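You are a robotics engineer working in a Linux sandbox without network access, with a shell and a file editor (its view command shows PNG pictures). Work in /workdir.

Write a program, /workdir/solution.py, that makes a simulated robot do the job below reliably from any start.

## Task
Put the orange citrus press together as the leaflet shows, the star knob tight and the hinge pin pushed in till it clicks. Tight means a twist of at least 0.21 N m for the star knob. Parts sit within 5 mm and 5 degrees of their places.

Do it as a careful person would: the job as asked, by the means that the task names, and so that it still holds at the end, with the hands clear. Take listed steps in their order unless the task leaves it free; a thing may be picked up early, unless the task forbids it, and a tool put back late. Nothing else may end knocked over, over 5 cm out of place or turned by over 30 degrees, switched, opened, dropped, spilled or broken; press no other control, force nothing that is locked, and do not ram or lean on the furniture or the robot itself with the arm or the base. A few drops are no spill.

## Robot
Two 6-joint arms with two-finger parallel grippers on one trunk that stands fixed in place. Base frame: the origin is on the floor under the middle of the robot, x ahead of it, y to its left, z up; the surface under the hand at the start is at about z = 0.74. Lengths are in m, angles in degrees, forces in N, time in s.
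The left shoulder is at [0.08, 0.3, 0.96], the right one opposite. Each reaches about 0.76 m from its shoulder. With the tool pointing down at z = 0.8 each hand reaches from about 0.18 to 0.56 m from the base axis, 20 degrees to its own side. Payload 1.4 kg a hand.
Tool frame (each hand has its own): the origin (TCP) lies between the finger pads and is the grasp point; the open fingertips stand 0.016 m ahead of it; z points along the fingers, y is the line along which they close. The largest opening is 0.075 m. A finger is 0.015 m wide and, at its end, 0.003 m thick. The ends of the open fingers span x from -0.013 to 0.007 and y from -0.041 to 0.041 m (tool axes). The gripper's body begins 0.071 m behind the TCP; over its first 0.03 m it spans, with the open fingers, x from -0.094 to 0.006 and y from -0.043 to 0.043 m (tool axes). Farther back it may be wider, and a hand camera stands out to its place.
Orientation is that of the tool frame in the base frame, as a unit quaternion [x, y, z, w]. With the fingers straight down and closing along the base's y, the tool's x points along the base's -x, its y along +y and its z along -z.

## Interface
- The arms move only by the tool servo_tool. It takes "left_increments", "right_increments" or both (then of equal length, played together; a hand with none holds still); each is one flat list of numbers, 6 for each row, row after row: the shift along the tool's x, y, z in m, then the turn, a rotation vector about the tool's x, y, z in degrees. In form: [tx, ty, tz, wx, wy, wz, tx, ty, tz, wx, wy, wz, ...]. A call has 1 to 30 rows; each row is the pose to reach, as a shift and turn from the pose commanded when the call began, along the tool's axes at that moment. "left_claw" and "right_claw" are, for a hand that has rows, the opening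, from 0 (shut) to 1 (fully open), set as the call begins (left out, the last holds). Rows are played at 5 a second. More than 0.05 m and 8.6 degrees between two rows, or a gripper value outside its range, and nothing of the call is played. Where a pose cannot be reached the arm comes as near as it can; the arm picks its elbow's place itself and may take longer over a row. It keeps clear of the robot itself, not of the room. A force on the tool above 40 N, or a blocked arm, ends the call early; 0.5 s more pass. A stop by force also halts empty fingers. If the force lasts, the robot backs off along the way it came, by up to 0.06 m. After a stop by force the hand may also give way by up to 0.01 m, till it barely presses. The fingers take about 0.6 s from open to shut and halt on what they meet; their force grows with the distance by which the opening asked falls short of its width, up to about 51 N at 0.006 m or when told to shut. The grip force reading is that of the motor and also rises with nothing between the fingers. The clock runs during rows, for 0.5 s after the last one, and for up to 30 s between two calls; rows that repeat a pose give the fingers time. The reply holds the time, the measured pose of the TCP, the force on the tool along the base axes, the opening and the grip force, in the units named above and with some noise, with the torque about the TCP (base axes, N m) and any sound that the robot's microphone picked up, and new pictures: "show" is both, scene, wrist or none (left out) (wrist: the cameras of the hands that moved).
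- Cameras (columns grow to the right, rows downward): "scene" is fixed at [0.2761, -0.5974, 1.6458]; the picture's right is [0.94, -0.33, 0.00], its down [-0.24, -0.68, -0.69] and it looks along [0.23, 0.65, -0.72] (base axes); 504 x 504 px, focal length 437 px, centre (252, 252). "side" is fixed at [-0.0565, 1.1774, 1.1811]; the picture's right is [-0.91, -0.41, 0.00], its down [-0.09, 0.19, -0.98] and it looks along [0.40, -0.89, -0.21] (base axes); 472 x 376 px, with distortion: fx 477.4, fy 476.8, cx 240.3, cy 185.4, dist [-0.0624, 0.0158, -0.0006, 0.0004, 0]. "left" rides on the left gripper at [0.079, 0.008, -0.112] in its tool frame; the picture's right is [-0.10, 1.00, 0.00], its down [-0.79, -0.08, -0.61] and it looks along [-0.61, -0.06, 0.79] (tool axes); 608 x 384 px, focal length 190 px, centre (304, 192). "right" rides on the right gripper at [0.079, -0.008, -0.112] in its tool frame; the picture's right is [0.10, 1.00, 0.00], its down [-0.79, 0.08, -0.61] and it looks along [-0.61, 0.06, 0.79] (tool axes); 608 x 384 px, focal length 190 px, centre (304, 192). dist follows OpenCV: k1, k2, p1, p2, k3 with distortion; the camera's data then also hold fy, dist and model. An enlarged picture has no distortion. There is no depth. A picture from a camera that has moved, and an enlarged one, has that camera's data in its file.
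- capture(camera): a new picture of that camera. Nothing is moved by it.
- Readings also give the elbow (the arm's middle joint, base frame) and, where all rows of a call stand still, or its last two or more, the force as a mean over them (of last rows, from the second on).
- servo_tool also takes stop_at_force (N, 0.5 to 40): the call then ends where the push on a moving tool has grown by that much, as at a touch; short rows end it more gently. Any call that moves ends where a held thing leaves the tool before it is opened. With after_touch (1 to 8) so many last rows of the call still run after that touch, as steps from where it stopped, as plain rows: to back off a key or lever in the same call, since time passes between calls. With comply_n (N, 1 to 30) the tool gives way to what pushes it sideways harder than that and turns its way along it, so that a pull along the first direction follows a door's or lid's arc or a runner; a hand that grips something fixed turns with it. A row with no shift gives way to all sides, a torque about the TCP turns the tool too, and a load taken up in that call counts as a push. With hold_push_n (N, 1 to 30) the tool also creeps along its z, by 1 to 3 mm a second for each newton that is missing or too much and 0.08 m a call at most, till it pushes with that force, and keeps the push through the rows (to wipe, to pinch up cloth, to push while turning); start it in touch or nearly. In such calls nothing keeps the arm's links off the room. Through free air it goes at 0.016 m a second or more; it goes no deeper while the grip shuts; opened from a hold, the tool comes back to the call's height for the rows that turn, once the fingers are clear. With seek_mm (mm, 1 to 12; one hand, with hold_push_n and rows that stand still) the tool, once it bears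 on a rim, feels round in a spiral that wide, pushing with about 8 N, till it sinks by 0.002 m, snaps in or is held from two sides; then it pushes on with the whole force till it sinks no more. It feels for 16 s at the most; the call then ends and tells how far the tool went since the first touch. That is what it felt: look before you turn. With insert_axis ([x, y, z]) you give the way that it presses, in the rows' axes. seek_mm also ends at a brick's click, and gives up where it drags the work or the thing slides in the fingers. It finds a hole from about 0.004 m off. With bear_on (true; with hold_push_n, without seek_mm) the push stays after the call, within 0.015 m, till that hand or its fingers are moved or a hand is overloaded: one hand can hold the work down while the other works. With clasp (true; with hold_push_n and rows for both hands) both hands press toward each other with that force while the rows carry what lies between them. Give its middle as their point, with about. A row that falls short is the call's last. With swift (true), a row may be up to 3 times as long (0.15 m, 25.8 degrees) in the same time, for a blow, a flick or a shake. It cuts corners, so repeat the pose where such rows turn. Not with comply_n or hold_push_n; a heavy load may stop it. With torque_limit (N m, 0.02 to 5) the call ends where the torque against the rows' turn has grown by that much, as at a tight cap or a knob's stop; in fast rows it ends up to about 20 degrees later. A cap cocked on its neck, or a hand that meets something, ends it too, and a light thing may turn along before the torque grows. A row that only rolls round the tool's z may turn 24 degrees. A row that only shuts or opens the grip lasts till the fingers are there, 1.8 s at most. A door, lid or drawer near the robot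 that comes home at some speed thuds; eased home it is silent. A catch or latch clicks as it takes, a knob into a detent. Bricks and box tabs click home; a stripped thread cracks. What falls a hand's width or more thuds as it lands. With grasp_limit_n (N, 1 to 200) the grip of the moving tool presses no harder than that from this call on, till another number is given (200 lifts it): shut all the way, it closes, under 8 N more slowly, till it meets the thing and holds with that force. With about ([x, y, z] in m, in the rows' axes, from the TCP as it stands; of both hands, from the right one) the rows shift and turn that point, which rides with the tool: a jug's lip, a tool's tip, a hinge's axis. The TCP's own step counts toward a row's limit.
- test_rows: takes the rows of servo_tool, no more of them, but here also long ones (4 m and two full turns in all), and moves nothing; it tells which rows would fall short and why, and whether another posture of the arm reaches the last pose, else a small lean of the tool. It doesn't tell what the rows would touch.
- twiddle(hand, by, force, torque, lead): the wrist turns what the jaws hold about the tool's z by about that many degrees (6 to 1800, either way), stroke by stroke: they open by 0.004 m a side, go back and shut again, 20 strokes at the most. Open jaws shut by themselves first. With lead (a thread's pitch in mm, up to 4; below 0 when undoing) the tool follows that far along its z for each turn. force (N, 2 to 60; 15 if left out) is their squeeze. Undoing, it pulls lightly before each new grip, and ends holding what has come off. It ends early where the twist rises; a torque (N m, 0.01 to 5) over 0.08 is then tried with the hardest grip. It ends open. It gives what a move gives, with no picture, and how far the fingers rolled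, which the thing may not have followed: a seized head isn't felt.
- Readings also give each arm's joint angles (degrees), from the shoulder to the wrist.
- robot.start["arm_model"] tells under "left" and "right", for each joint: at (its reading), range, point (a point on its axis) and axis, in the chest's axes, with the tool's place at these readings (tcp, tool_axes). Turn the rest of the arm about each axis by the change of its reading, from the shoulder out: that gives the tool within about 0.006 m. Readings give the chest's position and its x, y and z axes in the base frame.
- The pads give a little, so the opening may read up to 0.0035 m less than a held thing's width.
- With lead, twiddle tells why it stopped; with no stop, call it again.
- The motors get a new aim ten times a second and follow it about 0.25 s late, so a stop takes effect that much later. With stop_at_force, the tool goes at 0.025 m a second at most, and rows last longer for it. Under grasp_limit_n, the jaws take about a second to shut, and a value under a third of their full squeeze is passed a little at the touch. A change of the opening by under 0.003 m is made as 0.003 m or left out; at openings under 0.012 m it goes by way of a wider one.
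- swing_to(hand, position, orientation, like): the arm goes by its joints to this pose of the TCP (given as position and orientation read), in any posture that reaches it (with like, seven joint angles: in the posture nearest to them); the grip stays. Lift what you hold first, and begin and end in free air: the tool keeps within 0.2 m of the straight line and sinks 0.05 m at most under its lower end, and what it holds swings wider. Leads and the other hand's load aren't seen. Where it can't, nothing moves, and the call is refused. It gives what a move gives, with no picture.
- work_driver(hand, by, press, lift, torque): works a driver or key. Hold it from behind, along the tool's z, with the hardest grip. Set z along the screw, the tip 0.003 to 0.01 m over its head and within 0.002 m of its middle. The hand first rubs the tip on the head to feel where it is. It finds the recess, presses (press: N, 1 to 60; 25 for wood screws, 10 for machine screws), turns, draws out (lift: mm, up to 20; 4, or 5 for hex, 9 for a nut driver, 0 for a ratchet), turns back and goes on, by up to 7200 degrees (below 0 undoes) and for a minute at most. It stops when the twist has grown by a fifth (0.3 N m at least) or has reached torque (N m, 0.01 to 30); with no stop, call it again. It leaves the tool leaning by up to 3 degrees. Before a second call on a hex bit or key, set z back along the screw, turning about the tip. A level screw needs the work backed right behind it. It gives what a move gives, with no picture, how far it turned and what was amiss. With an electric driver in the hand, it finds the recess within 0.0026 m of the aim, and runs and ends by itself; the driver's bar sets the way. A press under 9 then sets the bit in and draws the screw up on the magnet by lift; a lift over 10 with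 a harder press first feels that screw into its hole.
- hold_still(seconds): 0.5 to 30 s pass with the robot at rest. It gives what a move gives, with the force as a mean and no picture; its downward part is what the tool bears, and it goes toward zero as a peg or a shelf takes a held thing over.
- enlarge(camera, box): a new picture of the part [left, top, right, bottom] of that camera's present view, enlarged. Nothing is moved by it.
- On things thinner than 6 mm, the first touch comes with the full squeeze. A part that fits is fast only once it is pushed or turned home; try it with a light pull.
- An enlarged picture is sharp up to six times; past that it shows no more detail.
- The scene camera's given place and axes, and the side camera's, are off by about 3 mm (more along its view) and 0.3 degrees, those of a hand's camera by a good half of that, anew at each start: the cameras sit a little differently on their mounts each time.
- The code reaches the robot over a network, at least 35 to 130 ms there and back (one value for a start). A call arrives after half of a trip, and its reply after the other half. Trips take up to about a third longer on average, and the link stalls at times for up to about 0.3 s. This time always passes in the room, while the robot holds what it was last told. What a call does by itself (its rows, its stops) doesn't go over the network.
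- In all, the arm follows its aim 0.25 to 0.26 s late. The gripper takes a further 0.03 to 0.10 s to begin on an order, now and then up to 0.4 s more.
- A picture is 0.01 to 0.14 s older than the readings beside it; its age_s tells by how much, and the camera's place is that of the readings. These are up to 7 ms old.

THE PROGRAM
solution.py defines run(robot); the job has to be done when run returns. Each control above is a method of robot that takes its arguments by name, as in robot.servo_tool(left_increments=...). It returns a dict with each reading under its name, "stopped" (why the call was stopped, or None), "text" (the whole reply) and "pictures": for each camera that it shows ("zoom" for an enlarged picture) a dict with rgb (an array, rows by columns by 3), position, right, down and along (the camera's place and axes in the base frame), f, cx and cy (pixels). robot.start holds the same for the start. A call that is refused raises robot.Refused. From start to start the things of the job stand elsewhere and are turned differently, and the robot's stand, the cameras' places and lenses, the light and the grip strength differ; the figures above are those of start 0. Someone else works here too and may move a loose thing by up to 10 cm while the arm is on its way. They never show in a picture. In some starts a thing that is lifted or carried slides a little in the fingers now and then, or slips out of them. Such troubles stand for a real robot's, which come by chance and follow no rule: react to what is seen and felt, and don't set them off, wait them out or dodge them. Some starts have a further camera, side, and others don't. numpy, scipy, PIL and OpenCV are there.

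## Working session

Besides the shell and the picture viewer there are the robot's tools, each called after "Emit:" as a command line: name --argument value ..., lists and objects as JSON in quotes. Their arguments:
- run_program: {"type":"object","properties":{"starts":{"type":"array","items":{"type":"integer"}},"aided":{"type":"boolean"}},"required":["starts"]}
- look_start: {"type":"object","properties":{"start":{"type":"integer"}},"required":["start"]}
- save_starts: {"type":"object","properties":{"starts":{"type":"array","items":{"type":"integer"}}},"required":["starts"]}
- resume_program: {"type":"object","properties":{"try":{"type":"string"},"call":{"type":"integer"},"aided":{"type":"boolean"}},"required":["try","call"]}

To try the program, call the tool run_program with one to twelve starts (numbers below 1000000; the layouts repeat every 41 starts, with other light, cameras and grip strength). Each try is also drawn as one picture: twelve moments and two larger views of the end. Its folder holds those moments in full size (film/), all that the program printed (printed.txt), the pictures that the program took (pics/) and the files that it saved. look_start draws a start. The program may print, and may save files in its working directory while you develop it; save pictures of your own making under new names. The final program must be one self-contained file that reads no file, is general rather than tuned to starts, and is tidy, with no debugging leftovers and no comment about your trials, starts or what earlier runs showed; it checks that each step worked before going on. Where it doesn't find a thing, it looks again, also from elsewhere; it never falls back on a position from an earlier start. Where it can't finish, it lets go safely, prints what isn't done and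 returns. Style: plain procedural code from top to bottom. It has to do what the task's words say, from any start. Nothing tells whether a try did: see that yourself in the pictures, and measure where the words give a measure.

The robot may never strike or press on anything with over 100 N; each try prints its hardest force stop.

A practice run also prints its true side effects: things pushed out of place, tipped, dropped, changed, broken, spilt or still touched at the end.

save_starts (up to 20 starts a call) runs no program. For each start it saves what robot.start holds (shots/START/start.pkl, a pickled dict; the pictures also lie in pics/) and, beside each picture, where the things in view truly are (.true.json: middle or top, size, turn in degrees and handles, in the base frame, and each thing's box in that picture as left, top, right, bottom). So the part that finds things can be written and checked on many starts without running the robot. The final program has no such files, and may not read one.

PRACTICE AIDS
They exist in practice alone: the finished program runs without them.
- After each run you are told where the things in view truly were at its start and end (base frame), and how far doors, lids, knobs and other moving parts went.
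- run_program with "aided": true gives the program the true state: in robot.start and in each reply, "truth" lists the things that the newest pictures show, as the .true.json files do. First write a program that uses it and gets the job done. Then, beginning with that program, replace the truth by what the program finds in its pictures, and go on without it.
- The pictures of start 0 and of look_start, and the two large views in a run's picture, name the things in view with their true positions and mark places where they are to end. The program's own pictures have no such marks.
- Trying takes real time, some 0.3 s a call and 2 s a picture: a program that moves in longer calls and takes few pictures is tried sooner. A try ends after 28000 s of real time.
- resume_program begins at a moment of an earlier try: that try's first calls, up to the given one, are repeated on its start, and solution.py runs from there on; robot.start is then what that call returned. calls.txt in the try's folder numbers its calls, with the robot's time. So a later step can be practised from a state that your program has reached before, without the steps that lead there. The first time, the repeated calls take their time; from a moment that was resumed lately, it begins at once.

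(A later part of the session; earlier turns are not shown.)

```bash
cd /workdir && cat src/e_world.py src/f_look.py
```

```text
# ---------------------------------------------------------------- what is believed, and how firmly
# One Kalman filter holds the arms' joint errors, what else sets each hand off its reading, the cameras' mounts
# and the parts. Each pose is kept in the frame of what carries it: the room (None), a hand or the stand.

HANDS = ('left', 'right')
UNKNOWNS = [hand + what for hand in HANDS for what in (' joints', '', ' camera')] + ['scene camera', 'board', *PARTS]
SLOT = {name: slice(6 * k, 6 * k + 6) for k, name in enumerate(UNKNOWNS)}
world = {}


class Trouble(Exception):
    """Something went otherwise than planned; the step is to be begun again."""


def spread(metres, degrees):
    return np.diag(np.concatenate([np.broadcast_to(metres, 3), np.radians(np.broadcast_to(degrees, 3))]) ** 2)


def in_axes_of(T, covariance):
    R = np.kron(np.eye(2), T[:3, :3])
    return R.T @ covariance @ R


FLEX = spread(0.0014, 0.3)


def believe(name, value, covariance, on=None):
    P = world['P']
    P[SLOT[name]], P[:, SLOT[name]] = 0, 0
    P[SLOT[name], SLOT[name]] = covariance
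    world['value'][name], world['on'][name] = value, on


def believe_in_press(name, T, covariance):
    believe(name, inv(where('stand')) @ T, covariance, 'stand')


def doubt(name, covariance):
    world['P'][SLOT[name], SLOT[name]] += covariance


def forget(name):
    world['value'].pop(name, None)
    world['on'].pop(name, None)


def known(name):
    return name in world['value'] and (world['on'][name] != 'stand' or known('stand'))


def in_press(name):
    return name == 'stand' or world['on'].get(name) == 'stand'


def loose_parts():
    return [name for name in PARTS[1:] if known(name) and world['on'][name] is None]


def where(name, value=None):
    """The pose of a hand, camera or part in the base frame."""
    value = value or world['value']
    if name is None:
        return np.eye(4)
    if name in HANDS:
        return arm_pose(name, world['joints'][name] + np.degrees(value[name + ' joints'])) @ value[name]
    return where(world['on'][name], value) @ value[name]


def bearers(name):
    if name is None:
        return []
    return [name, name + ' joints'] if name in HANDS else [name] + bearers(world['on'][name])


def changed(name, value, x):
    return value + x if name.endswith('joints') else nudge(value, x)


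def relation(frame, name):
    """The pose of a thing in a frame, and how it changes with each unknown."""
    T = inv(where(frame)) @ where(name)
    H = np.zeros((6, len(world['P'])))
    for key in set(bearers(frame)) ^ set(bearers(name)):
        for k, x in enumerate(1e-4 * np.eye(6)):
            value = {**world['value'], key: changed(key, world['value'][key], x)}
            H[:, SLOT[key].start + k] = offset_of(T, inv(where(frame, value)) @ where(name, value)) / 1e-4
    return T, H


def absorb(H, S, offset, information):
    """Takes in that a relation, expected with covariance S, turned out to lie at this offset."""
    gain = np.linalg.solve(S, H @ world['P']).T
    x = gain @ offset
    P = world['P'] - gain @ (S - np.linalg.inv(np.linalg.inv(S) + information)) @ gain.T
    world['P'] = (P + P.T) / 2
    for name, value in world['value'].items():
        world['value'][name] = changed(name, value, x[SLOT[name]])


def insist(name, point, height, within):
    """Takes in that a point of a part is at this height."""
    T, H = relation(None, name)
    S = H @ world['P'] @ H.T
    g = np.concatenate([T[2, :3], np.cross(point, T[2, :3])])
    absorb(H, S, S @ g * (height - apply(T, point)[2]) / (g @ S @ g + within ** 2), np.outer(g, g) / within ** 2)


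def relabel(name, turned):
    """Describes a part by another of the poses that look the same."""
    R = np.kron(np.eye(2), turned[:3, :3])
    world['value'][name] = world['value'][name] @ turned
    world['P'][SLOT[name]] = R.T @ world['P'][SLOT[name]]
    world['P'][:, SLOT[name]] = world['P'][:, SLOT[name]] @ R


def note_reading(hand, reading):
    """Takes in where a hand reads. The farther its arm went, the less is known of its flex."""
    q = arm_joints(hand, reading)[0]
    went = np.linalg.norm(q - world['joints'].get(hand, q))
    world['reading'][hand], world['joints'][hand] = reading, q
    if went > 0.3:
        kept = np.exp(-went / 150)
        world['value'][hand] = blend(np.eye(4), world['value'][hand], kept)
        world['P'][SLOT[hand]] *= kept
        world['P'][:, SLOT[hand]] *= kept
        doubt(hand, (1 - kept ** 2) * FLEX)


def note(reply):
    world['reply'] = reply
    for hand in HANDS:
        R = Rotation.from_quat(reply[hand + '_orientation']).as_matrix()
        note_reading(hand, pose(R, reply[hand + '_position']))
    return reply


def reading_for(hand, T):
    """The reading at which the hand truly is at T."""
    q = arm_joints(hand, T @ inv(world['value'][hand]))[0]
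    return arm_pose(hand, q - np.degrees(world['value'][hand + ' joints']))


def opening(hand):
    return world['reply'][hand + '_gripper_width']


def place_of(name):
    """Where a part belongs now, in the base frame."""
    return where(MATE[name]) @ inv(PLACE[MATE[name]]) @ PLACE[name]


def way_out(name):
    return -where('head')[:3, 1] if name == 'pin' else where('stand')[:3, 2]


def held_by(hand):
    return next((name for name in PARTS if world['on'].get(name) == hand), None)


def begin(robot):
    world.clear()
    world.update(robot=robot, P=np.zeros((6 * len(UNKNOWNS),) * 2), value={}, on={}, reading={}, joints={}, lens={},
                 aim={}, heard=0, fast=set(), drags=0, troubles=0, troubled=False, tried=[], far=AREA[1, 0])
    note(robot.start)
    world['aim'].update(world['reading'])
    for camera in ('scene',) + HANDS:
        view = as_view(robot.start['pictures'][camera])
        world['lens'][camera] = {key: view[key] for key in ('f', 'centre', 'size')}
        if camera == 'scene':
            believe('scene camera', view['camera'], spread((0.002, 0.002, 0.005), 0.25))
        else:
            believe(camera + ' joints', np.zeros(6), np.eye(6) * np.radians(1.3) ** 2)
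            believe(camera, np.eye(4), FLEX)
            world['lens'][camera]['mount'] = mount = inv(world['reading'][camera]) @ view['camera']
            believe(camera + ' camera', mount, spread(0.0011, 0.13), camera)


# ---------------------------------------------------------------- looking at things

def photograph(camera, points, margin=0.01):
    """An enlarged picture that takes in these points of the base frame, or None if they are out of view."""
    lens = world['lens'][camera]
    P = apply(inv(where(camera + ' camera')), points)
    P = P[P[:, 2] > 0.03]
    if not len(P):
        return None
    uv, pad = project(lens, P), margin * lens['f'] / P[:, 2:]
    low, high = np.maximum((uv - pad).min(0), 0), np.minimum((uv + pad).max(0), lens['size'])
    if (high - low < 4).any():
        return None
    half = lens['size'] * np.clip(((high - low) / lens['size']).max(), 1 / 6, 1) / 2
    middle = np.clip((low + high) / 2, half, lens['size'] - half)
    box = [int(round(v)) for v in (*(middle - half), *(middle + half))]
    return enlarged(camera, box)


def enlarged(camera, box):
    view = as_view(world['robot'].enlarge(camera=camera, box=box)['pictures']['zoom'])
    view['frame'] = camera + ' camera'
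    if camera in HANDS:
        note_reading(camera, view['camera'] @ inv(world['lens'][camera]['mount']))
    return view


def whole_view(camera):
    return enlarged(camera, [0, 0, *map(int, world['lens'][camera]['size'])])


def arm_links(hand, q):
    """Points along the arm's links, from the shoulder to the gripper's motor, for one or many postures."""
    az, a2, a3, pitch = np.radians([q[..., 0], q[..., 1], q[..., 1] + q[..., 2] - ELBOW_BEND, q[..., 1:4].sum(-1)])
    flat = np.stack([np.cos(az), np.sin(az), 0 * az], -1)
    points = [SHOULDER[hand] + SHOULDER_OUT * flat]
    for length, a, n in ((UPPER_ARM, a2, 4), (FOREARM, a3, 6), (WRIST_LINK, pitch, 2)):
        for _ in range(n):
            points.append(points[-1] + length / n * (np.sin(a)[..., None] * flat + np.cos(a)[..., None] * UP))
    return np.stack(points, -2)


def arm_bodies(hand):
    """An arm as meshes with their poses, for what it hides."""
    links = arm_links(hand, world['joints'][hand])[[0, 4, 10, 12]]
    solids = []
    for a, b in zip(links, links[1:]):
        along = Rotation.align_vectors([b - a], [UP])[0].as_matrix()
        length = 1000 * np.linalg.norm(b - a)
        solids.append(lathe([(48, -30), (48, length + 30)], HIDING, place=pose(along, a), n=6))
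    return [(gripper_mesh(opening(hand)), where(hand)), (mesh(*solids), np.eye(4))]


def in_front(view, name):
    """The bodies that may hide a part or lie behind it, with their poses in the camera's frame."""
    to_camera = inv(where(view['frame']))
    bodies = [(MESH[other], where(other)) for other in PARTS if other != name and known(other)] + [(SLAB, np.eye(4))]
    for hand in HANDS:
        bodies += arm_bodies(hand)[:1 if view['frame'].startswith(hand) else 2]
    own = project(view, apply(to_camera @ where(name), MESH[name]['V']))
    low, high = np.maximum(own.min(0) - 20, 0), np.minimum(own.max(0) + 20, view['size'])
    near = []
    for m, T in bodies:
        uv = project(view, apply(to_camera @ T, m['V']))
        if (uv.max(0) > low).all() and (uv.min(0) < high).all():
            near.append((m, to_camera @ T))
    return near


def colour_match(view, m, T, others):
    """The share of a mesh's visible surface that has its colour in the picture."""
    shape = template(view, m, T, others, patches=60)
    if shape is None:
        return 0.0
    patch = shape['first'] >= 24
    u, v = np.clip(project(view, apply(T, shape['points'][patch])), 0, view['size'] - 1).astype(int).T
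    if 'colours' not in view:
        view['colours'] = np.array(colour_maps(view['layers']))
    return view['colours'][shape['first'][patch] - 24, v, u].mean()


def best_fit(view, name, slack=0.0):
    """The best of several fits of a part that may have shifted by the covariance slack.

    Its score is the share of its edges that the picture bears out; its evidence also counts how much of it is
    seen and how far it is from where it was expected."""
    m, others = MESH[name], in_front(view, name)
    T0, H = relation(view['frame'], name)
    S = H @ world['P'] @ H.T + in_axes_of(T0, spread((0.00015, 0.00015, 0.003 * abs(T0[2, 3])), 0.15)) + slack
    size = np.sqrt(np.diag(S)[:3].max() + np.diag(S)[3:].max() * np.ptp(m['V']) ** 2 / 16)
    starts = [(T0, np.clip(2.5 * size, 0.002, 0.008))]
    if size > 0.0012:
        starts += [(T, min(2 * size, 0.004)) for T in likely_starts(view, m, T0, S, others, 3 if size < 0.004 else 6)]
    fits = []
    for start, reach in starts:
        T, information, score, length = fit_edges(view, m, T0, S, others, reach, start, 250)
        d = offset_of(T0, T)
        fits.append(dict(T=T, H=H, S=S, offset=d, information=information, score=score, length=length,
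                         surprise=0.5 * d @ np.linalg.solve(S, d), slack=slack))
    weight = min(np.median([f['length'] for f in fits]), 0.6) / 0.004
    for f in fits:
        f['evidence'] = min(weight, f['length'] / 0.003) * (f['score'] - 0.15) - f['surprise']
    best = max(fits, key=lambda f: f['evidence'])
    best['colour'] = colour_match(view, m, best['T'], others)
    return best


def convincing(fit):
    return fit['score'] > 0.3 and fit['evidence'] > 4 and fit['colour'] > max(0.3, 0.55 - 0.008 * fit['evidence'])


def learn(name, fit):
    doubt(name, fit['slack'])
    absorb(fit['H'], fit['S'], fit['offset'], fit['information'])


def measure(view, name, unless=None):
    """Fits a part to a picture and learns from it. With unless, the part may have shifted by that covariance."""
    if view is None or not known(name):
        return False
    fit = best_fit(view, name)
    if unless is not None:
        loose = best_fit(view, name, unless)
        if convincing(loose) and (not convincing(fit) or loose['evidence'] > fit['evidence'] + 4):
            fit = loose
    if convincing(fit):
        learn(name, fit)
    return convincing(fit)


def in_sight(view, name):
    """Whether a picture should show so much of a part that it means something if the part is not found there."""
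    samples = view and outline(view, MESH[name], inv(where(view['frame'])) @ where(name), in_front(view, name), 100)
    return bool(samples) and samples['length'] @ samples['weight'] > 0.065


def corners(name):
    return apply(where(name), MESH[name]['shell'])
```

```bash
cd /workdir && cat lg.sh brief.sh; ./lg.sh 032_start109 85 160 q
```

```text
#!/bin/bash
# lg.sh RUN FROM TO : compact log between calls
python3 - "$@" <<'P'
import sys,re
run,a,b=sys.argv[1],int(sys.argv[2]),int(sys.argv[3]); c=0; L=open(f'/workdir/runs/{run}/log.txt').read().split('\n'); fits={}; sm=0
for l in L:
    m=re.search(r'#(\d+)',l)
    if m: c=int(m[1])
    if not a<=c<=b: continue
    l=re.sub(r' +',' ',l).replace('[ ','[').replace('stopped in row','STOP').strip()
    if re.match(r'm\d+ ',l):
        fits[l.split()[0]]=l
        if ' NO ' in l: print(' '.join(l.split()[:10]))
        continue
    if l.startswith('learn'):
        f=fits.get(l.split()[1],'').split(' d[')[0].split(); l=' '.join(f[:2]+f[3:4]+f[5:7]+l.split()[2:])
        if len(sys.argv)>4: l=re.sub(r'err \[.*\] ','',l)
    if re.match(r'#\d+ s . n[12] off',l) and len(sys.argv)>4: continue
    print(l[:130])
P
#!/bin/bash
# brief.sh RUNNO [starts]: troubles and ends
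r=$1; shift
for d in $(if [ $# = 0 ]; then ls -d /workdir/runs/${r}_*; else for s in "$@"; do echo /workdir/runs/${r}_start$s; done; fi); do echo "== $(basename $d)"; grep -v '^  ' $d/log.txt | grep -v '^next_step\|^sits_right\|^line_up\|^lower\|^find(\|^bring\|^slide_in\|^leave\|^move_stand\|^recover\|^survey\|^start_thr' | sed 's/(left /(l /;s/(right /(r /;s/ \.//g;s/^feel_in.*/~/;s/^sway_in.*/s/;s/^take//;s/ w[0-9]*)/)/;s/^put_down.*#/v/;s/ lean/ /;s/TROUBLE the /!!/;s/ is not where it was/ lost/;s/^tighten.*#/tight/;s/) #/)/' | tr '\n' ' ' | cut -c1-1100; echo; done
m101 #85 stand sc0.67 ev78 err [-11. -1.8 1.6]
drag [1.7 -0.4 1.6] [-0. 0.1 0.5]
#86 s l n2 on off [7.8 4.5 -9.9] 3.7 F[-4 3 -19] tq0.41 w19.9
m103 #87 stand sc0.63 ev72 err [-10.5 -2.3 1.9]
drag [2. 1.1 1.9] [0.3 0.1 0.1]
#88 s l n2 on off [7. 3.1 -8.5] 3.5 F[7 -1 -11] tq0.36 w19.9
m105 #89 stand sc0.63 ev71 err [-10.6 -1.9 1.6]
drag [0.6 -0.4 1.6] [-0.1 -0. 0.5]
#90 s l n2 on off [8.6 2.6 -9.5] 2.8 F[8 -1 -15] tq0.21 w19.9
m107 #91 stand sc0.63 ev72 err [-10.7 -1.3 2.2]
drag [3.7 -1.5 2.2] [0. -0.1 -0.4]
#92 s l n2 on off [8.4 1.2 -9.5] 3.2 F[6 -1 -15] tq0.38 w19.9
m109 #93 stand sc0.63 ev72 err [-10.7 -1. 1.9]
drag [1.2 -0.2 1.9] [-0.1 -0. 1.2]
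#94 s l n3 on off [8.1 2.5 -8.7] 2.8 F[8 -1 -17] tq0.36 w19.9
m111 #95 stand sc0.60 ev68 err [-10.6 -1.2 3. ]
drag [2. 2.6 3. ] [0.4 -0.2 -0. ]
#96 s l n2 on off [1.2 1.7 -0.2] 0.5 F[-4 1 1] tq0.02 w19.9
m113 #97 stand sc0.60 ev67 err [-8.7 0.2 0.1]
drag [2. 1.8 0.1] [0.1 -0.3 0.2]
#98 s l n1 on off [-0.4 1. -0.1] 0.6 F[-2 1 0] tq0.01 w19.9
m115 #99 stand sc0.60 ev67 err [-8.3 1.7 0.1]
drag [0.3 1.5 0.1] [0.1 -0.3 0.2]
#100 s l n3 on w=40 200 off [-0.6 1.1 -0.4] 0.6 F[0 0 1] tq-0.01 w39.9
#101 s l n5 off [0.3 -0.7 -1.2] 0.3 F[0 0 0] tq0.02 w39.9
m117 #102 stand sc0.65 ev75 err [-8.9 2.7 -0. ]
next_step() #102
take(left ring lean30 w11) #102
#103 s l n17 w=31 off [-1.9 0.2 0.6] 0.6 F[-1 1 1] tq0.04 w30.8
m120 #104 ring~ sc0.72 ev84 err [-12.4 -2. -1.1]
m122 #106 ring~ sc0.73 ev87 err [-13.2 -2. 0.1]
m123 #108 ring sc0.73 ev87 err [-13.2 -2.1 0. ]
#109 s l n6 16 off [-1.1 -0.6 2.6] 0.2 F[-3 3 1] tq-0.08 w30.8
#111 s l n3 on w=0 200 off [0.6 -0. 0.9] 0.4 F[-3 2 1] tq-0.04 w7.0
#112 s l n1 on off [1.4 -1.1 0.2] 0.2 F[-6 4 0] tq-0.02 w7.0
#113 s l n5 off [-1.3 1.4 -4.6] 0.8 F[1 0 -4] tq-0.02 w6.6
m125 #114 l ring NO sc0.06 ev-17 su5 co0.36 len503
m126 #114 l ring~ NO sc0.09 ev-14 su6 co0.67 len643
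m127 #114 l ring NO sc0.06 ev-17 su5 co0.36 len503
m128 #114 l ring~ NO sc0.20 ev5 su2 co0.79 len624
TROUBLE the ring arm is not in the fingers as it was
recover() #114
#115 s l n2 on off [-2.4 1.8 -2.8] 0.5 F[4 -3 -2] tq-0.02 w6.6
#116 s l n5 off [0.5 0.2 -1.9] 0.1 F[-2 1 -3] tq-0.02 w6.6
find_in_hand(left ring) #116
m130 #117 l ring NO sc0.19 ev-1 su8 co0.48 len659
m131 #117 l ring NO sc0.10 ev-7 su3 co0.49 len323
m132 #117 l ring NO sc0.16 ev-3 su5 co0.50 len656
m133 #117 l ring NO sc0.04 ev-9 su1 co0.10 len362
m134 #117 l ring NO sc0.15 ev-7 su7 co0.40 len689
m135 #117 l ring NO sc0.02 ev-19 su0 co0.26 len632
m136 #117 l ring NO sc0.06 ev-17 su4 co0.40 len690
m137 #117 l ring NO sc0.12 ev-9 su4 co0.29 len690
m129 #117 ring sc0.33 ev20 err [-8.9 -7.2 -3.6]
next_step() #117
bring(left ring .) #117
#118 s l n15 off [-2. -1.8 2.3] 0.7 F[6 -3 0] tq-0.08 w6.6
m139 #119 ring~ sc0.39 ev33 off 106.9 66.8 31.1
#120 s l n8 off [3.2 -2.2 1.5] 0.7 F[-5 2 -4] tq-0.03 w6.6
line_up(left ring . 0.113) #120
m141 #121 ring~ sc0.40 ev37 off 118.6 6.6 2.6
m142 #121 stand sc0.66 ev54 err [-8.1 3.5 0. ]
#122 s l n3 off [-0.4 0.9 -0.3] 1.0 F[-2 0 -3] tq0.03 w6.6
m144 #126 ring~ sc0.60 ev63 off 112.8 7.0 4.7
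m145 #126 stand sc0.85 ev67 err [-8. 3.7 0. ]
#127 s l n4 off [-0.3 0.4 -0. ] 0.3 F[2 0 -1] tq0.04 w6.6
m146 #131 ring sc0.61 ev69 off 112.4 0.7 0.5
m148 #131 stand sc0.84 ev67 err [-8.1 3.4 -0. ]
#132 s l n5 12 off [-0.8 -0. 2.5] 0.5 F[0 1 0] tq-0.01 w6.6
line_up(left ring . 0.091) #132
m149 #133 ring sc0.59 ev66 off 94.5 0.7 0.5
m151 #133 stand sc0.84 ev72 err [-8.1 3.2 -0. ]
m152 #138 ring sc0.60 ev67 off 91.5 0.9 0.4
m154 #138 stand sc0.82 ev69 err [-7.9 3.4 -0. ]
slide_in(left ring .) #139
#140 s l n7 14 off [-0.8 0.2 0.5] 0.3 F[2 -1 2] tq-0.04 w6.3
m156 #141 ring~ sc0.57 ev62 off 82.6 3.7 2.3
m157 #141 stand sc0.69 ev57 err [-8. 3.4 -0. ]
lower(left ring .) #141
#142 s l n1 on off [-0.1 -0.5 -0. ] 0.2 F[-3 2 -2] tq0.00 w6.3
#145 s l n6 14 off [-1.4 -0.2 2.3] 0.6 F[0 -1 0] tq-0.05 w5.9
m158 #146 l ring NO sc0.13 ev-6 su2 co0.39 len593
m159 #146 ring~ sc0.52 ev55 off 80.0 2.4 6.9
m160 #146 stand sc0.71 ev49 err [-7.9 3.4 -0. ]
#147 s l n1 on off [-0.1 0.1 2.2] 0.3 F[-3 0 -2] tq-0.01 w5.9
#148 s l n6 off [0.8 2.2 -3.7] 1.9 F[-1 0 0] tq-0.03 w0.0 STOP 5 (left hand): the held thing left the tool; the commanded pose is 
#150 s l n6 14 off [-0.4 -1.5 1. ] 0.5 F[2 0 2] tq-0.01 w0.0
TROUBLE the ring arm is not in the fingers as it was
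recover() #151
#152 s l n3 on w=20 200 off [-0.5 -1.1 0.1] 0.5 F[2 -1 1] tq0.01 w19.9
#153 s l n6 off [0.1 -0.6 -0.6] 0.2 F[1 1 -2] tq0.00 w19.9
look_below(left) #153
m161 #154 l ring~ NO sc0.01 ev-22 su0 co0.43 len556
find(left . ring . 0.45) #155
m162 #156 l ring NO sc0.10 ev-8 su1 co0.67 len836
m163 #157 l ring NO sc0.07 ev-13 su1 co0.60 len816
m164 #157 l ring NO sc0.11 ev-11 su5 co0.66 len792
m165 #157 l ring NO sc0.06 ev-14 su0 co0.61 len749
m166 #156 l ring NO sc0.06 ev-15 su2 co0.65 len882
m167 #158 l ring NO sc0.06 ev-15 su2 co0.53 len843
m168 #156 l ring NO sc0.03 ev-18 su0 co0.54 len791
next_step() #158
survey(ring) #158
#159 s l n26 off [-0.1 0.4 0.3] 0.5 F[-1 2 1] tq0.06 w19.9
```

```bash
cd /workdir && cat rep.py | head -50; ls runs/032_start109 runs/032_start109/film; ./lg.sh 032_start109 159 260 q | head -70
```

```text
"""rep.py RUN m...  : replays fits of a run with the present code; overlays in /tmp/m.png (red = expected, green = fit)"""
from dev import *
load('e_world','f_look','g_search','h_plan'); from dev import *
def entries(run):
    out={}
    with open(f'/workdir/runs/{run}/fits.pkl','rb') as f:
        while True:
            try: e=pickle.load(f)
            except EOFError: break
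            out[e[0]]=e[1:]
    return out
def restore(run,e):
    v,name,slack,st=e; world.clear(); world.update(pickle.loads(pickle.dumps(st)))
    rgb=cv2.imread(f'/workdir/runs/{run}/v{v["id"]:03d}.jpg')[...,::-1].copy()
    return dict(v,rgb=rgb,layers=layers_of(rgb)),name,slack
def overlay(v,name,f,label):
    img=v['rgb'][...,::-1].copy(); o=in_front(v,name)
    dots(img,v,MESH[name],relation(v['frame'],name)[0],o,count=60,col=(0,0,255))
    dots(img,v,MESH[name],f['T'],o,count=150,col=(0,255,0))
    cv2.putText(img,label,(4,22),0,.7,(0,0,0),4); cv2.putText(img,label,(4,22),0,.7,(0,255,255),2); return img
if __name__=='__main__':
    ims=[]
    for a in sys.argv[1:]:
        if 'start' in a: run=a; E=entries(run); continue
        for n in (range(int(a.split('-')[0]),int(a.split('-')[1])+1) if '-' in a else [int(a)]):
            v,name,slack=restore(run,E[n]); f=best_fit(v,name,slack)
            print(run,n,name,'sc%.2f ev%.0f su%.0f co%.2f len%.0f'%(f['score'],f['evidence'],f['surprise'],f['colour'],1000*f['length']),(1000*f['offset'][:3]).round(1),np.degrees(f['offset'][3:]).round(1))
            ims.append(overlay(v,name,f,'%d %s %.2f'%(n,name,f['score'])))
    c=2 if len(ims)<=4 else 3 if len(ims)<=9 else 4
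    mont(ims,c,w={2:608,3:480,4:400}[c])
runs/032_start109:
calls.txt
film
film.png
fits.pkl
log.txt
pics
printed.txt
solution.py
steps.pkl
v005.jpg
v006.jpg
v007.jpg
v008.jpg
v009.jpg
v010.jpg
v011.jpg
v012.jpg
v013.jpg
v014.jpg
v015.jpg
v016.jpg
v017.jpg
v018.jpg
v019.jpg
v020.jpg
v021.jpg
v024.jpg
v026.jpg
v028.jpg
v034.jpg
v036.jpg
v038.jpg
v040.jpg
v042.jpg
v044.jpg
v046.jpg
v048.jpg
v050.jpg
v052.jpg
v054.jpg
v056.jpg
v058.jpg
v060.jpg
v062.jpg
v065.jpg
v068.jpg
v070.jpg
v072.jpg
v077.jpg
v079.jpg
v081.jpg
v083.jpg
v085.jpg
v087.jpg
v089.jpg
v091.jpg
v093.jpg
v095.jpg
v097.jpg
v099.jpg
v102.jpg
v104.jpg
v106.jpg
v108.jpg
v114.jpg
v117.jpg
v119.jpg
v121.jpg
v126.jpg
v131.jpg
v133.jpg
v138.jpg
v141.jpg
v146.jpg
v151.jpg
v154.jpg
v155.jpg
v156.jpg
v157.jpg
v158.jpg
v160.jpg
v161.jpg
v162.jpg
v163.jpg
v164.jpg
v165.jpg
v166.jpg
v167.jpg
v168.jpg
v169.jpg
v170.jpg
v171.jpg
v172.jpg
v174.jpg
v175.jpg
v176.jpg
v177.jpg
v178.jpg
v179.jpg
v180.jpg
v181.jpg
v182.jpg
v183.jpg
v184.jpg
v185.jpg
v188.jpg
v189.jpg
v190.jpg
v191.jpg
v192.jpg
v193.jpg
v194.jpg
v195.jpg
v196.jpg
v197.jpg
v200.jpg
v201.jpg
v202.jpg
v203.jpg
v204.jpg
v205.jpg
v206.jpg
v209.jpg
v210.jpg
v211.jpg
v212.jpg
v213.jpg
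v214.jpg
v215.jpg
v216.jpg
v217.jpg
v218.jpg
v219.jpg
v221.jpg
v222.jpg
v223.jpg
v224.jpg
v225.jpg
v226.jpg
v227.jpg
v228.jpg
v229.jpg
v230.jpg
v231.jpg
v232.jpg
v234.jpg
v235.jpg
v236.jpg
v237.jpg
v238.jpg
v239.jpg
v240.jpg
v241.jpg
v242.jpg
v243.jpg
v244.jpg
v245.jpg
v248.jpg
v249.jpg
v250.jpg
v251.jpg
v252.jpg
v253.jpg
v254.jpg
v255.jpg
v256.jpg
v257.jpg
v260.jpg
v261.jpg
v262.jpg
v263.jpg
v264.jpg
v265.jpg
v266.jpg
v267.jpg
v268.jpg
v271.jpg
v272.jpg
v273.jpg
v274.jpg
v275.jpg
v276.jpg
v277.jpg
v278.jpg
v279.jpg
v280.jpg
v281.jpg
v283.jpg
v284.jpg
v285.jpg
v286.jpg
v287.jpg
v288.jpg
v289.jpg
v290.jpg
v291.jpg
v292.jpg
v293.jpg
v295.jpg
v296.jpg
v297.jpg
v298.jpg
v299.jpg
v300.jpg
v301.jpg
v302.jpg
v303.jpg
v304.jpg
v305.jpg
v308.jpg
v309.jpg
v310.jpg
v311.jpg
v312.jpg
v313.jpg
v314.jpg
v315.jpg
v316.jpg
v317.jpg
v320.jpg
v321.jpg
v322.jpg
v323.jpg
v324.jpg
v325.jpg
v326.jpg
v327.jpg
v328.jpg
v329.jpg
v330.jpg
v333.jpg
v334.jpg
v335.jpg
v336.jpg
v337.jpg
v338.jpg
v339.jpg
v340.jpg
v341.jpg
v342.jpg
v343.jpg
v345.jpg
v346.jpg
v347.jpg
v348.jpg
v349.jpg
v350.jpg
v351.jpg
v352.jpg
v353.jpg
v354.jpg
v355.jpg
v356.jpg
v358.jpg
v359.jpg
v360.jpg
v361.jpg
v362.jpg
v363.jpg
v364.jpg
v365.jpg
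v366.jpg
v367.jpg
v368.jpg
v371.jpg
v372.jpg
v373.jpg
v374.jpg
v375.jpg
v376.jpg
v377.jpg
v378.jpg
v379.jpg
v380.jpg
v383.jpg
v384.jpg
v385.jpg
v386.jpg
v387.jpg
v388.jpg
v389.jpg
v390.jpg
v393.jpg
v394.jpg
v395.jpg
v396.jpg
v397.jpg
v398.jpg
v399.jpg
v400.jpg
v401.jpg
v402.jpg
v403.jpg
v404.jpg
v405.jpg
v407.jpg
v408.jpg
v409.jpg
v410.jpg
v411.jpg
v412.jpg
v413.jpg
v414.jpg
v415.jpg
v416.jpg
v417.jpg
v419.jpg
v420.jpg
v421.jpg
v422.jpg
v423.jpg
v424.jpg
v425.jpg
v426.jpg
v427.jpg
v428.jpg
v429.jpg
v430.jpg
v431.jpg
v434.jpg
v435.jpg
v436.jpg
v437.jpg
v438.jpg
v439.jpg
v440.jpg
v441.jpg
v442.jpg
v445.jpg
v446.jpg
v447.jpg
v448.jpg
v449.jpg
v450.jpg
v451.jpg
v452.jpg
v453.jpg
v454.jpg
v455.jpg
v458.jpg
v459.jpg
v460.jpg
v461.jpg
v462.jpg
v463.jpg
v464.jpg
v465.jpg
v466.jpg
v467.jpg

runs/032_start109/film:
00_0s.png
01_31s.png
02_53s.png
03_75s.png
04_97s.png
05_122s.png
06_161s.png
07_205s.png
08_257s.png
09_322s.png
10_400s.png
11_486s.png
#159 s l n26 off [-0.1 0.4 0.3] 0.5 F[-1 2 1] tq0.06 w19.9
m169 #162 s ring~ NO sc0.05 ev-16 su0 co0.23 len719
find(scene . ring . 0.3) #162
m170 #163 s ring NO sc0.13 ev-4 su1 co0.80 len751
m171 #163 s ring NO sc0.07 ev-14 su2 co0.57 len601
m172 #164 s ring NO sc0.07 ev-13 su1 co0.55 len591
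m173 #165 s ring NO sc0.07 ev-17 su4 co0.38 len632
m174 #165 s ring NO sc0.08 ev-12 su1 co0.37 len628
m175 #166 s ring NO sc0.06 ev-15 su1 co0.29 len796
m176 #167 s ring NO sc0.04 ev-16 su2 co0.21 len561
find(scene . ring . 0.45) #167
m177 #168 s ring NO sc0.13 ev-4 su1 co0.78 len762
m178 #169 s ring NO sc0.14 ev-2 su0 co0.85 len752
m179 #170 s ring NO sc0.05 ev-15 su1 co0.27 len723
m180 #170 s ring NO sc0.06 ev-15 su1 co0.38 len624
m181 #171 s ring NO sc0.06 ev-14 su0 co0.40 len763
m182 #170 s ring NO sc0.03 ev-18 su1 co0.33 len621
m183 #172 s ring NO sc0.06 ev-14 su1 co0.34 len724
#173 s l n27 off [-3.9 -4. 1.9] 0.2 F[-2 2 -1] tq-0.02 w19.9
m184 #175 l ring~ NO sc0.08 ev-21 su11 co0.64 len689
find(left . ring . 0.3) #175
m185 #176 l ring NO sc0.09 ev-11 su2 co0.59 len878
m186 #177 l ring NO sc0.06 ev-14 su1 co0.55 len929
m187 #176 l ring NO sc0.07 ev-15 su2 co0.69 len1014
m188 #178 l ring NO sc0.09 ev-9 su0 co0.43 len885
m189 #176 l ring NO sc0.07 ev-14 su2 co0.50 len981
m190 #179 l ring NO sc0.06 ev-14 su1 co0.53 len971
m191 #179 l ring NO sc0.08 ev-13 su2 co0.53 len936
find(left . ring . 0.45) #179
m192 #180 l ring NO sc0.09 ev-9 su1 co0.49 len955
m193 #180 l ring NO sc0.08 ev-11 su1 co0.60 len994
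m194 #181 l ring NO sc0.12 ev-8 su4 co0.43 len989
m195 #182 l ring NO sc0.09 ev-10 su0 co0.45 len899
m196 #183 l ring NO sc0.08 ev-12 su1 co0.53 len888
m197 #184 l ring NO sc0.08 ev-12 su1 co0.49 len974
m198 #185 l ring NO sc0.08 ev-11 su0 co0.31 len980
#186 s l n27 off [4.1 4. -1.4] 0.3 F[-1 2 2] tq0.04 w19.9
#187 s r n26 off [-1. 0.8 -0.1] 0.4 F[-2 -3 -3] tq-0.04 w74.9
m199 #189 r ring~ NO sc0.11 ev-9 su3 co0.51 len743
find(right . ring . 0.3) #189
m200 #190 r ring NO sc0.11 ev-7 su1 co0.57 len681
m201 #191 r ring NO sc0.10 ev-7 su0 co0.75 len823
m202 #192 r ring NO sc0.09 ev-12 su3 co0.56 len814
m203 #190 r ring NO sc0.12 ev-4 su0 co0.60 len367
m204 #190 r ring NO sc0.10 ev-7 su0 co0.46 len565
m205 #193 r ring NO sc0.06 ev-13 su2 co0.30 len515
m206 #193 r ring NO sc0.05 ev-7 su0 co0.25 len555
find(right . ring . 0.45) #193
m207 #194 r ring NO sc0.10 ev-7 su1 co0.53 len751
m208 #195 r ring NO sc0.06 ev-14 su0 co0.32 len628
m209 #196 r ring NO sc0.12 ev-5 su0 co0.64 len620
m210 #197 r ring NO sc0.08 ev-13 su3 co0.25 len721
m211 #196 r ring NO sc0.22 ev0 su4 co0.67 len216
m212 #197 r ring NO sc0.06 ev-14 su0 co0.28 len762
m213 #196 r ring NO sc0.09 ev-10 su2 co0.70 len552
#198 s r n26 off [2.9 -2.3 2.5] 0.4 F[0 -1 1] tq-0.03 w74.9
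#199 s l n21 off [-3. -3. 0.2] 0.4 F[-4 0 -4] tq0.04 w19.9
m214 #201 l ring~ NO sc0.01 ev-22 su0 co0.19 len677
find(left . ring . 0.3) #201
m215 #202 l ring NO sc0.06 ev-14 su1 co0.80 len727
m216 #203 l ring NO sc0.09 ev-12 su3 co0.67 len765
m217 #203 l ring NO sc0.07 ev-13 su1 co0.65 len914
m218 #203 l ring NO sc0.09 ev-9 su1 co0.68 len853
m219 #204 l ring NO sc0.07 ev-13 su2 co0.54 len886
m220 #204 l ring NO sc0.08 ev-13 su3 co0.56 len901
m221 #204 l ring NO sc0.05 ev-16 su1 co0.60 len895
find(left . ring . 0.45) #204
m222 #205 l ring NO sc0.09 ev-10 su0 co0.68 len905
m223 #205 l ring NO sc0.08 ev-12 su1 co0.60 len887
m224 #205 l ring NO sc0.09 ev-11 su1 co0.55 len893
```

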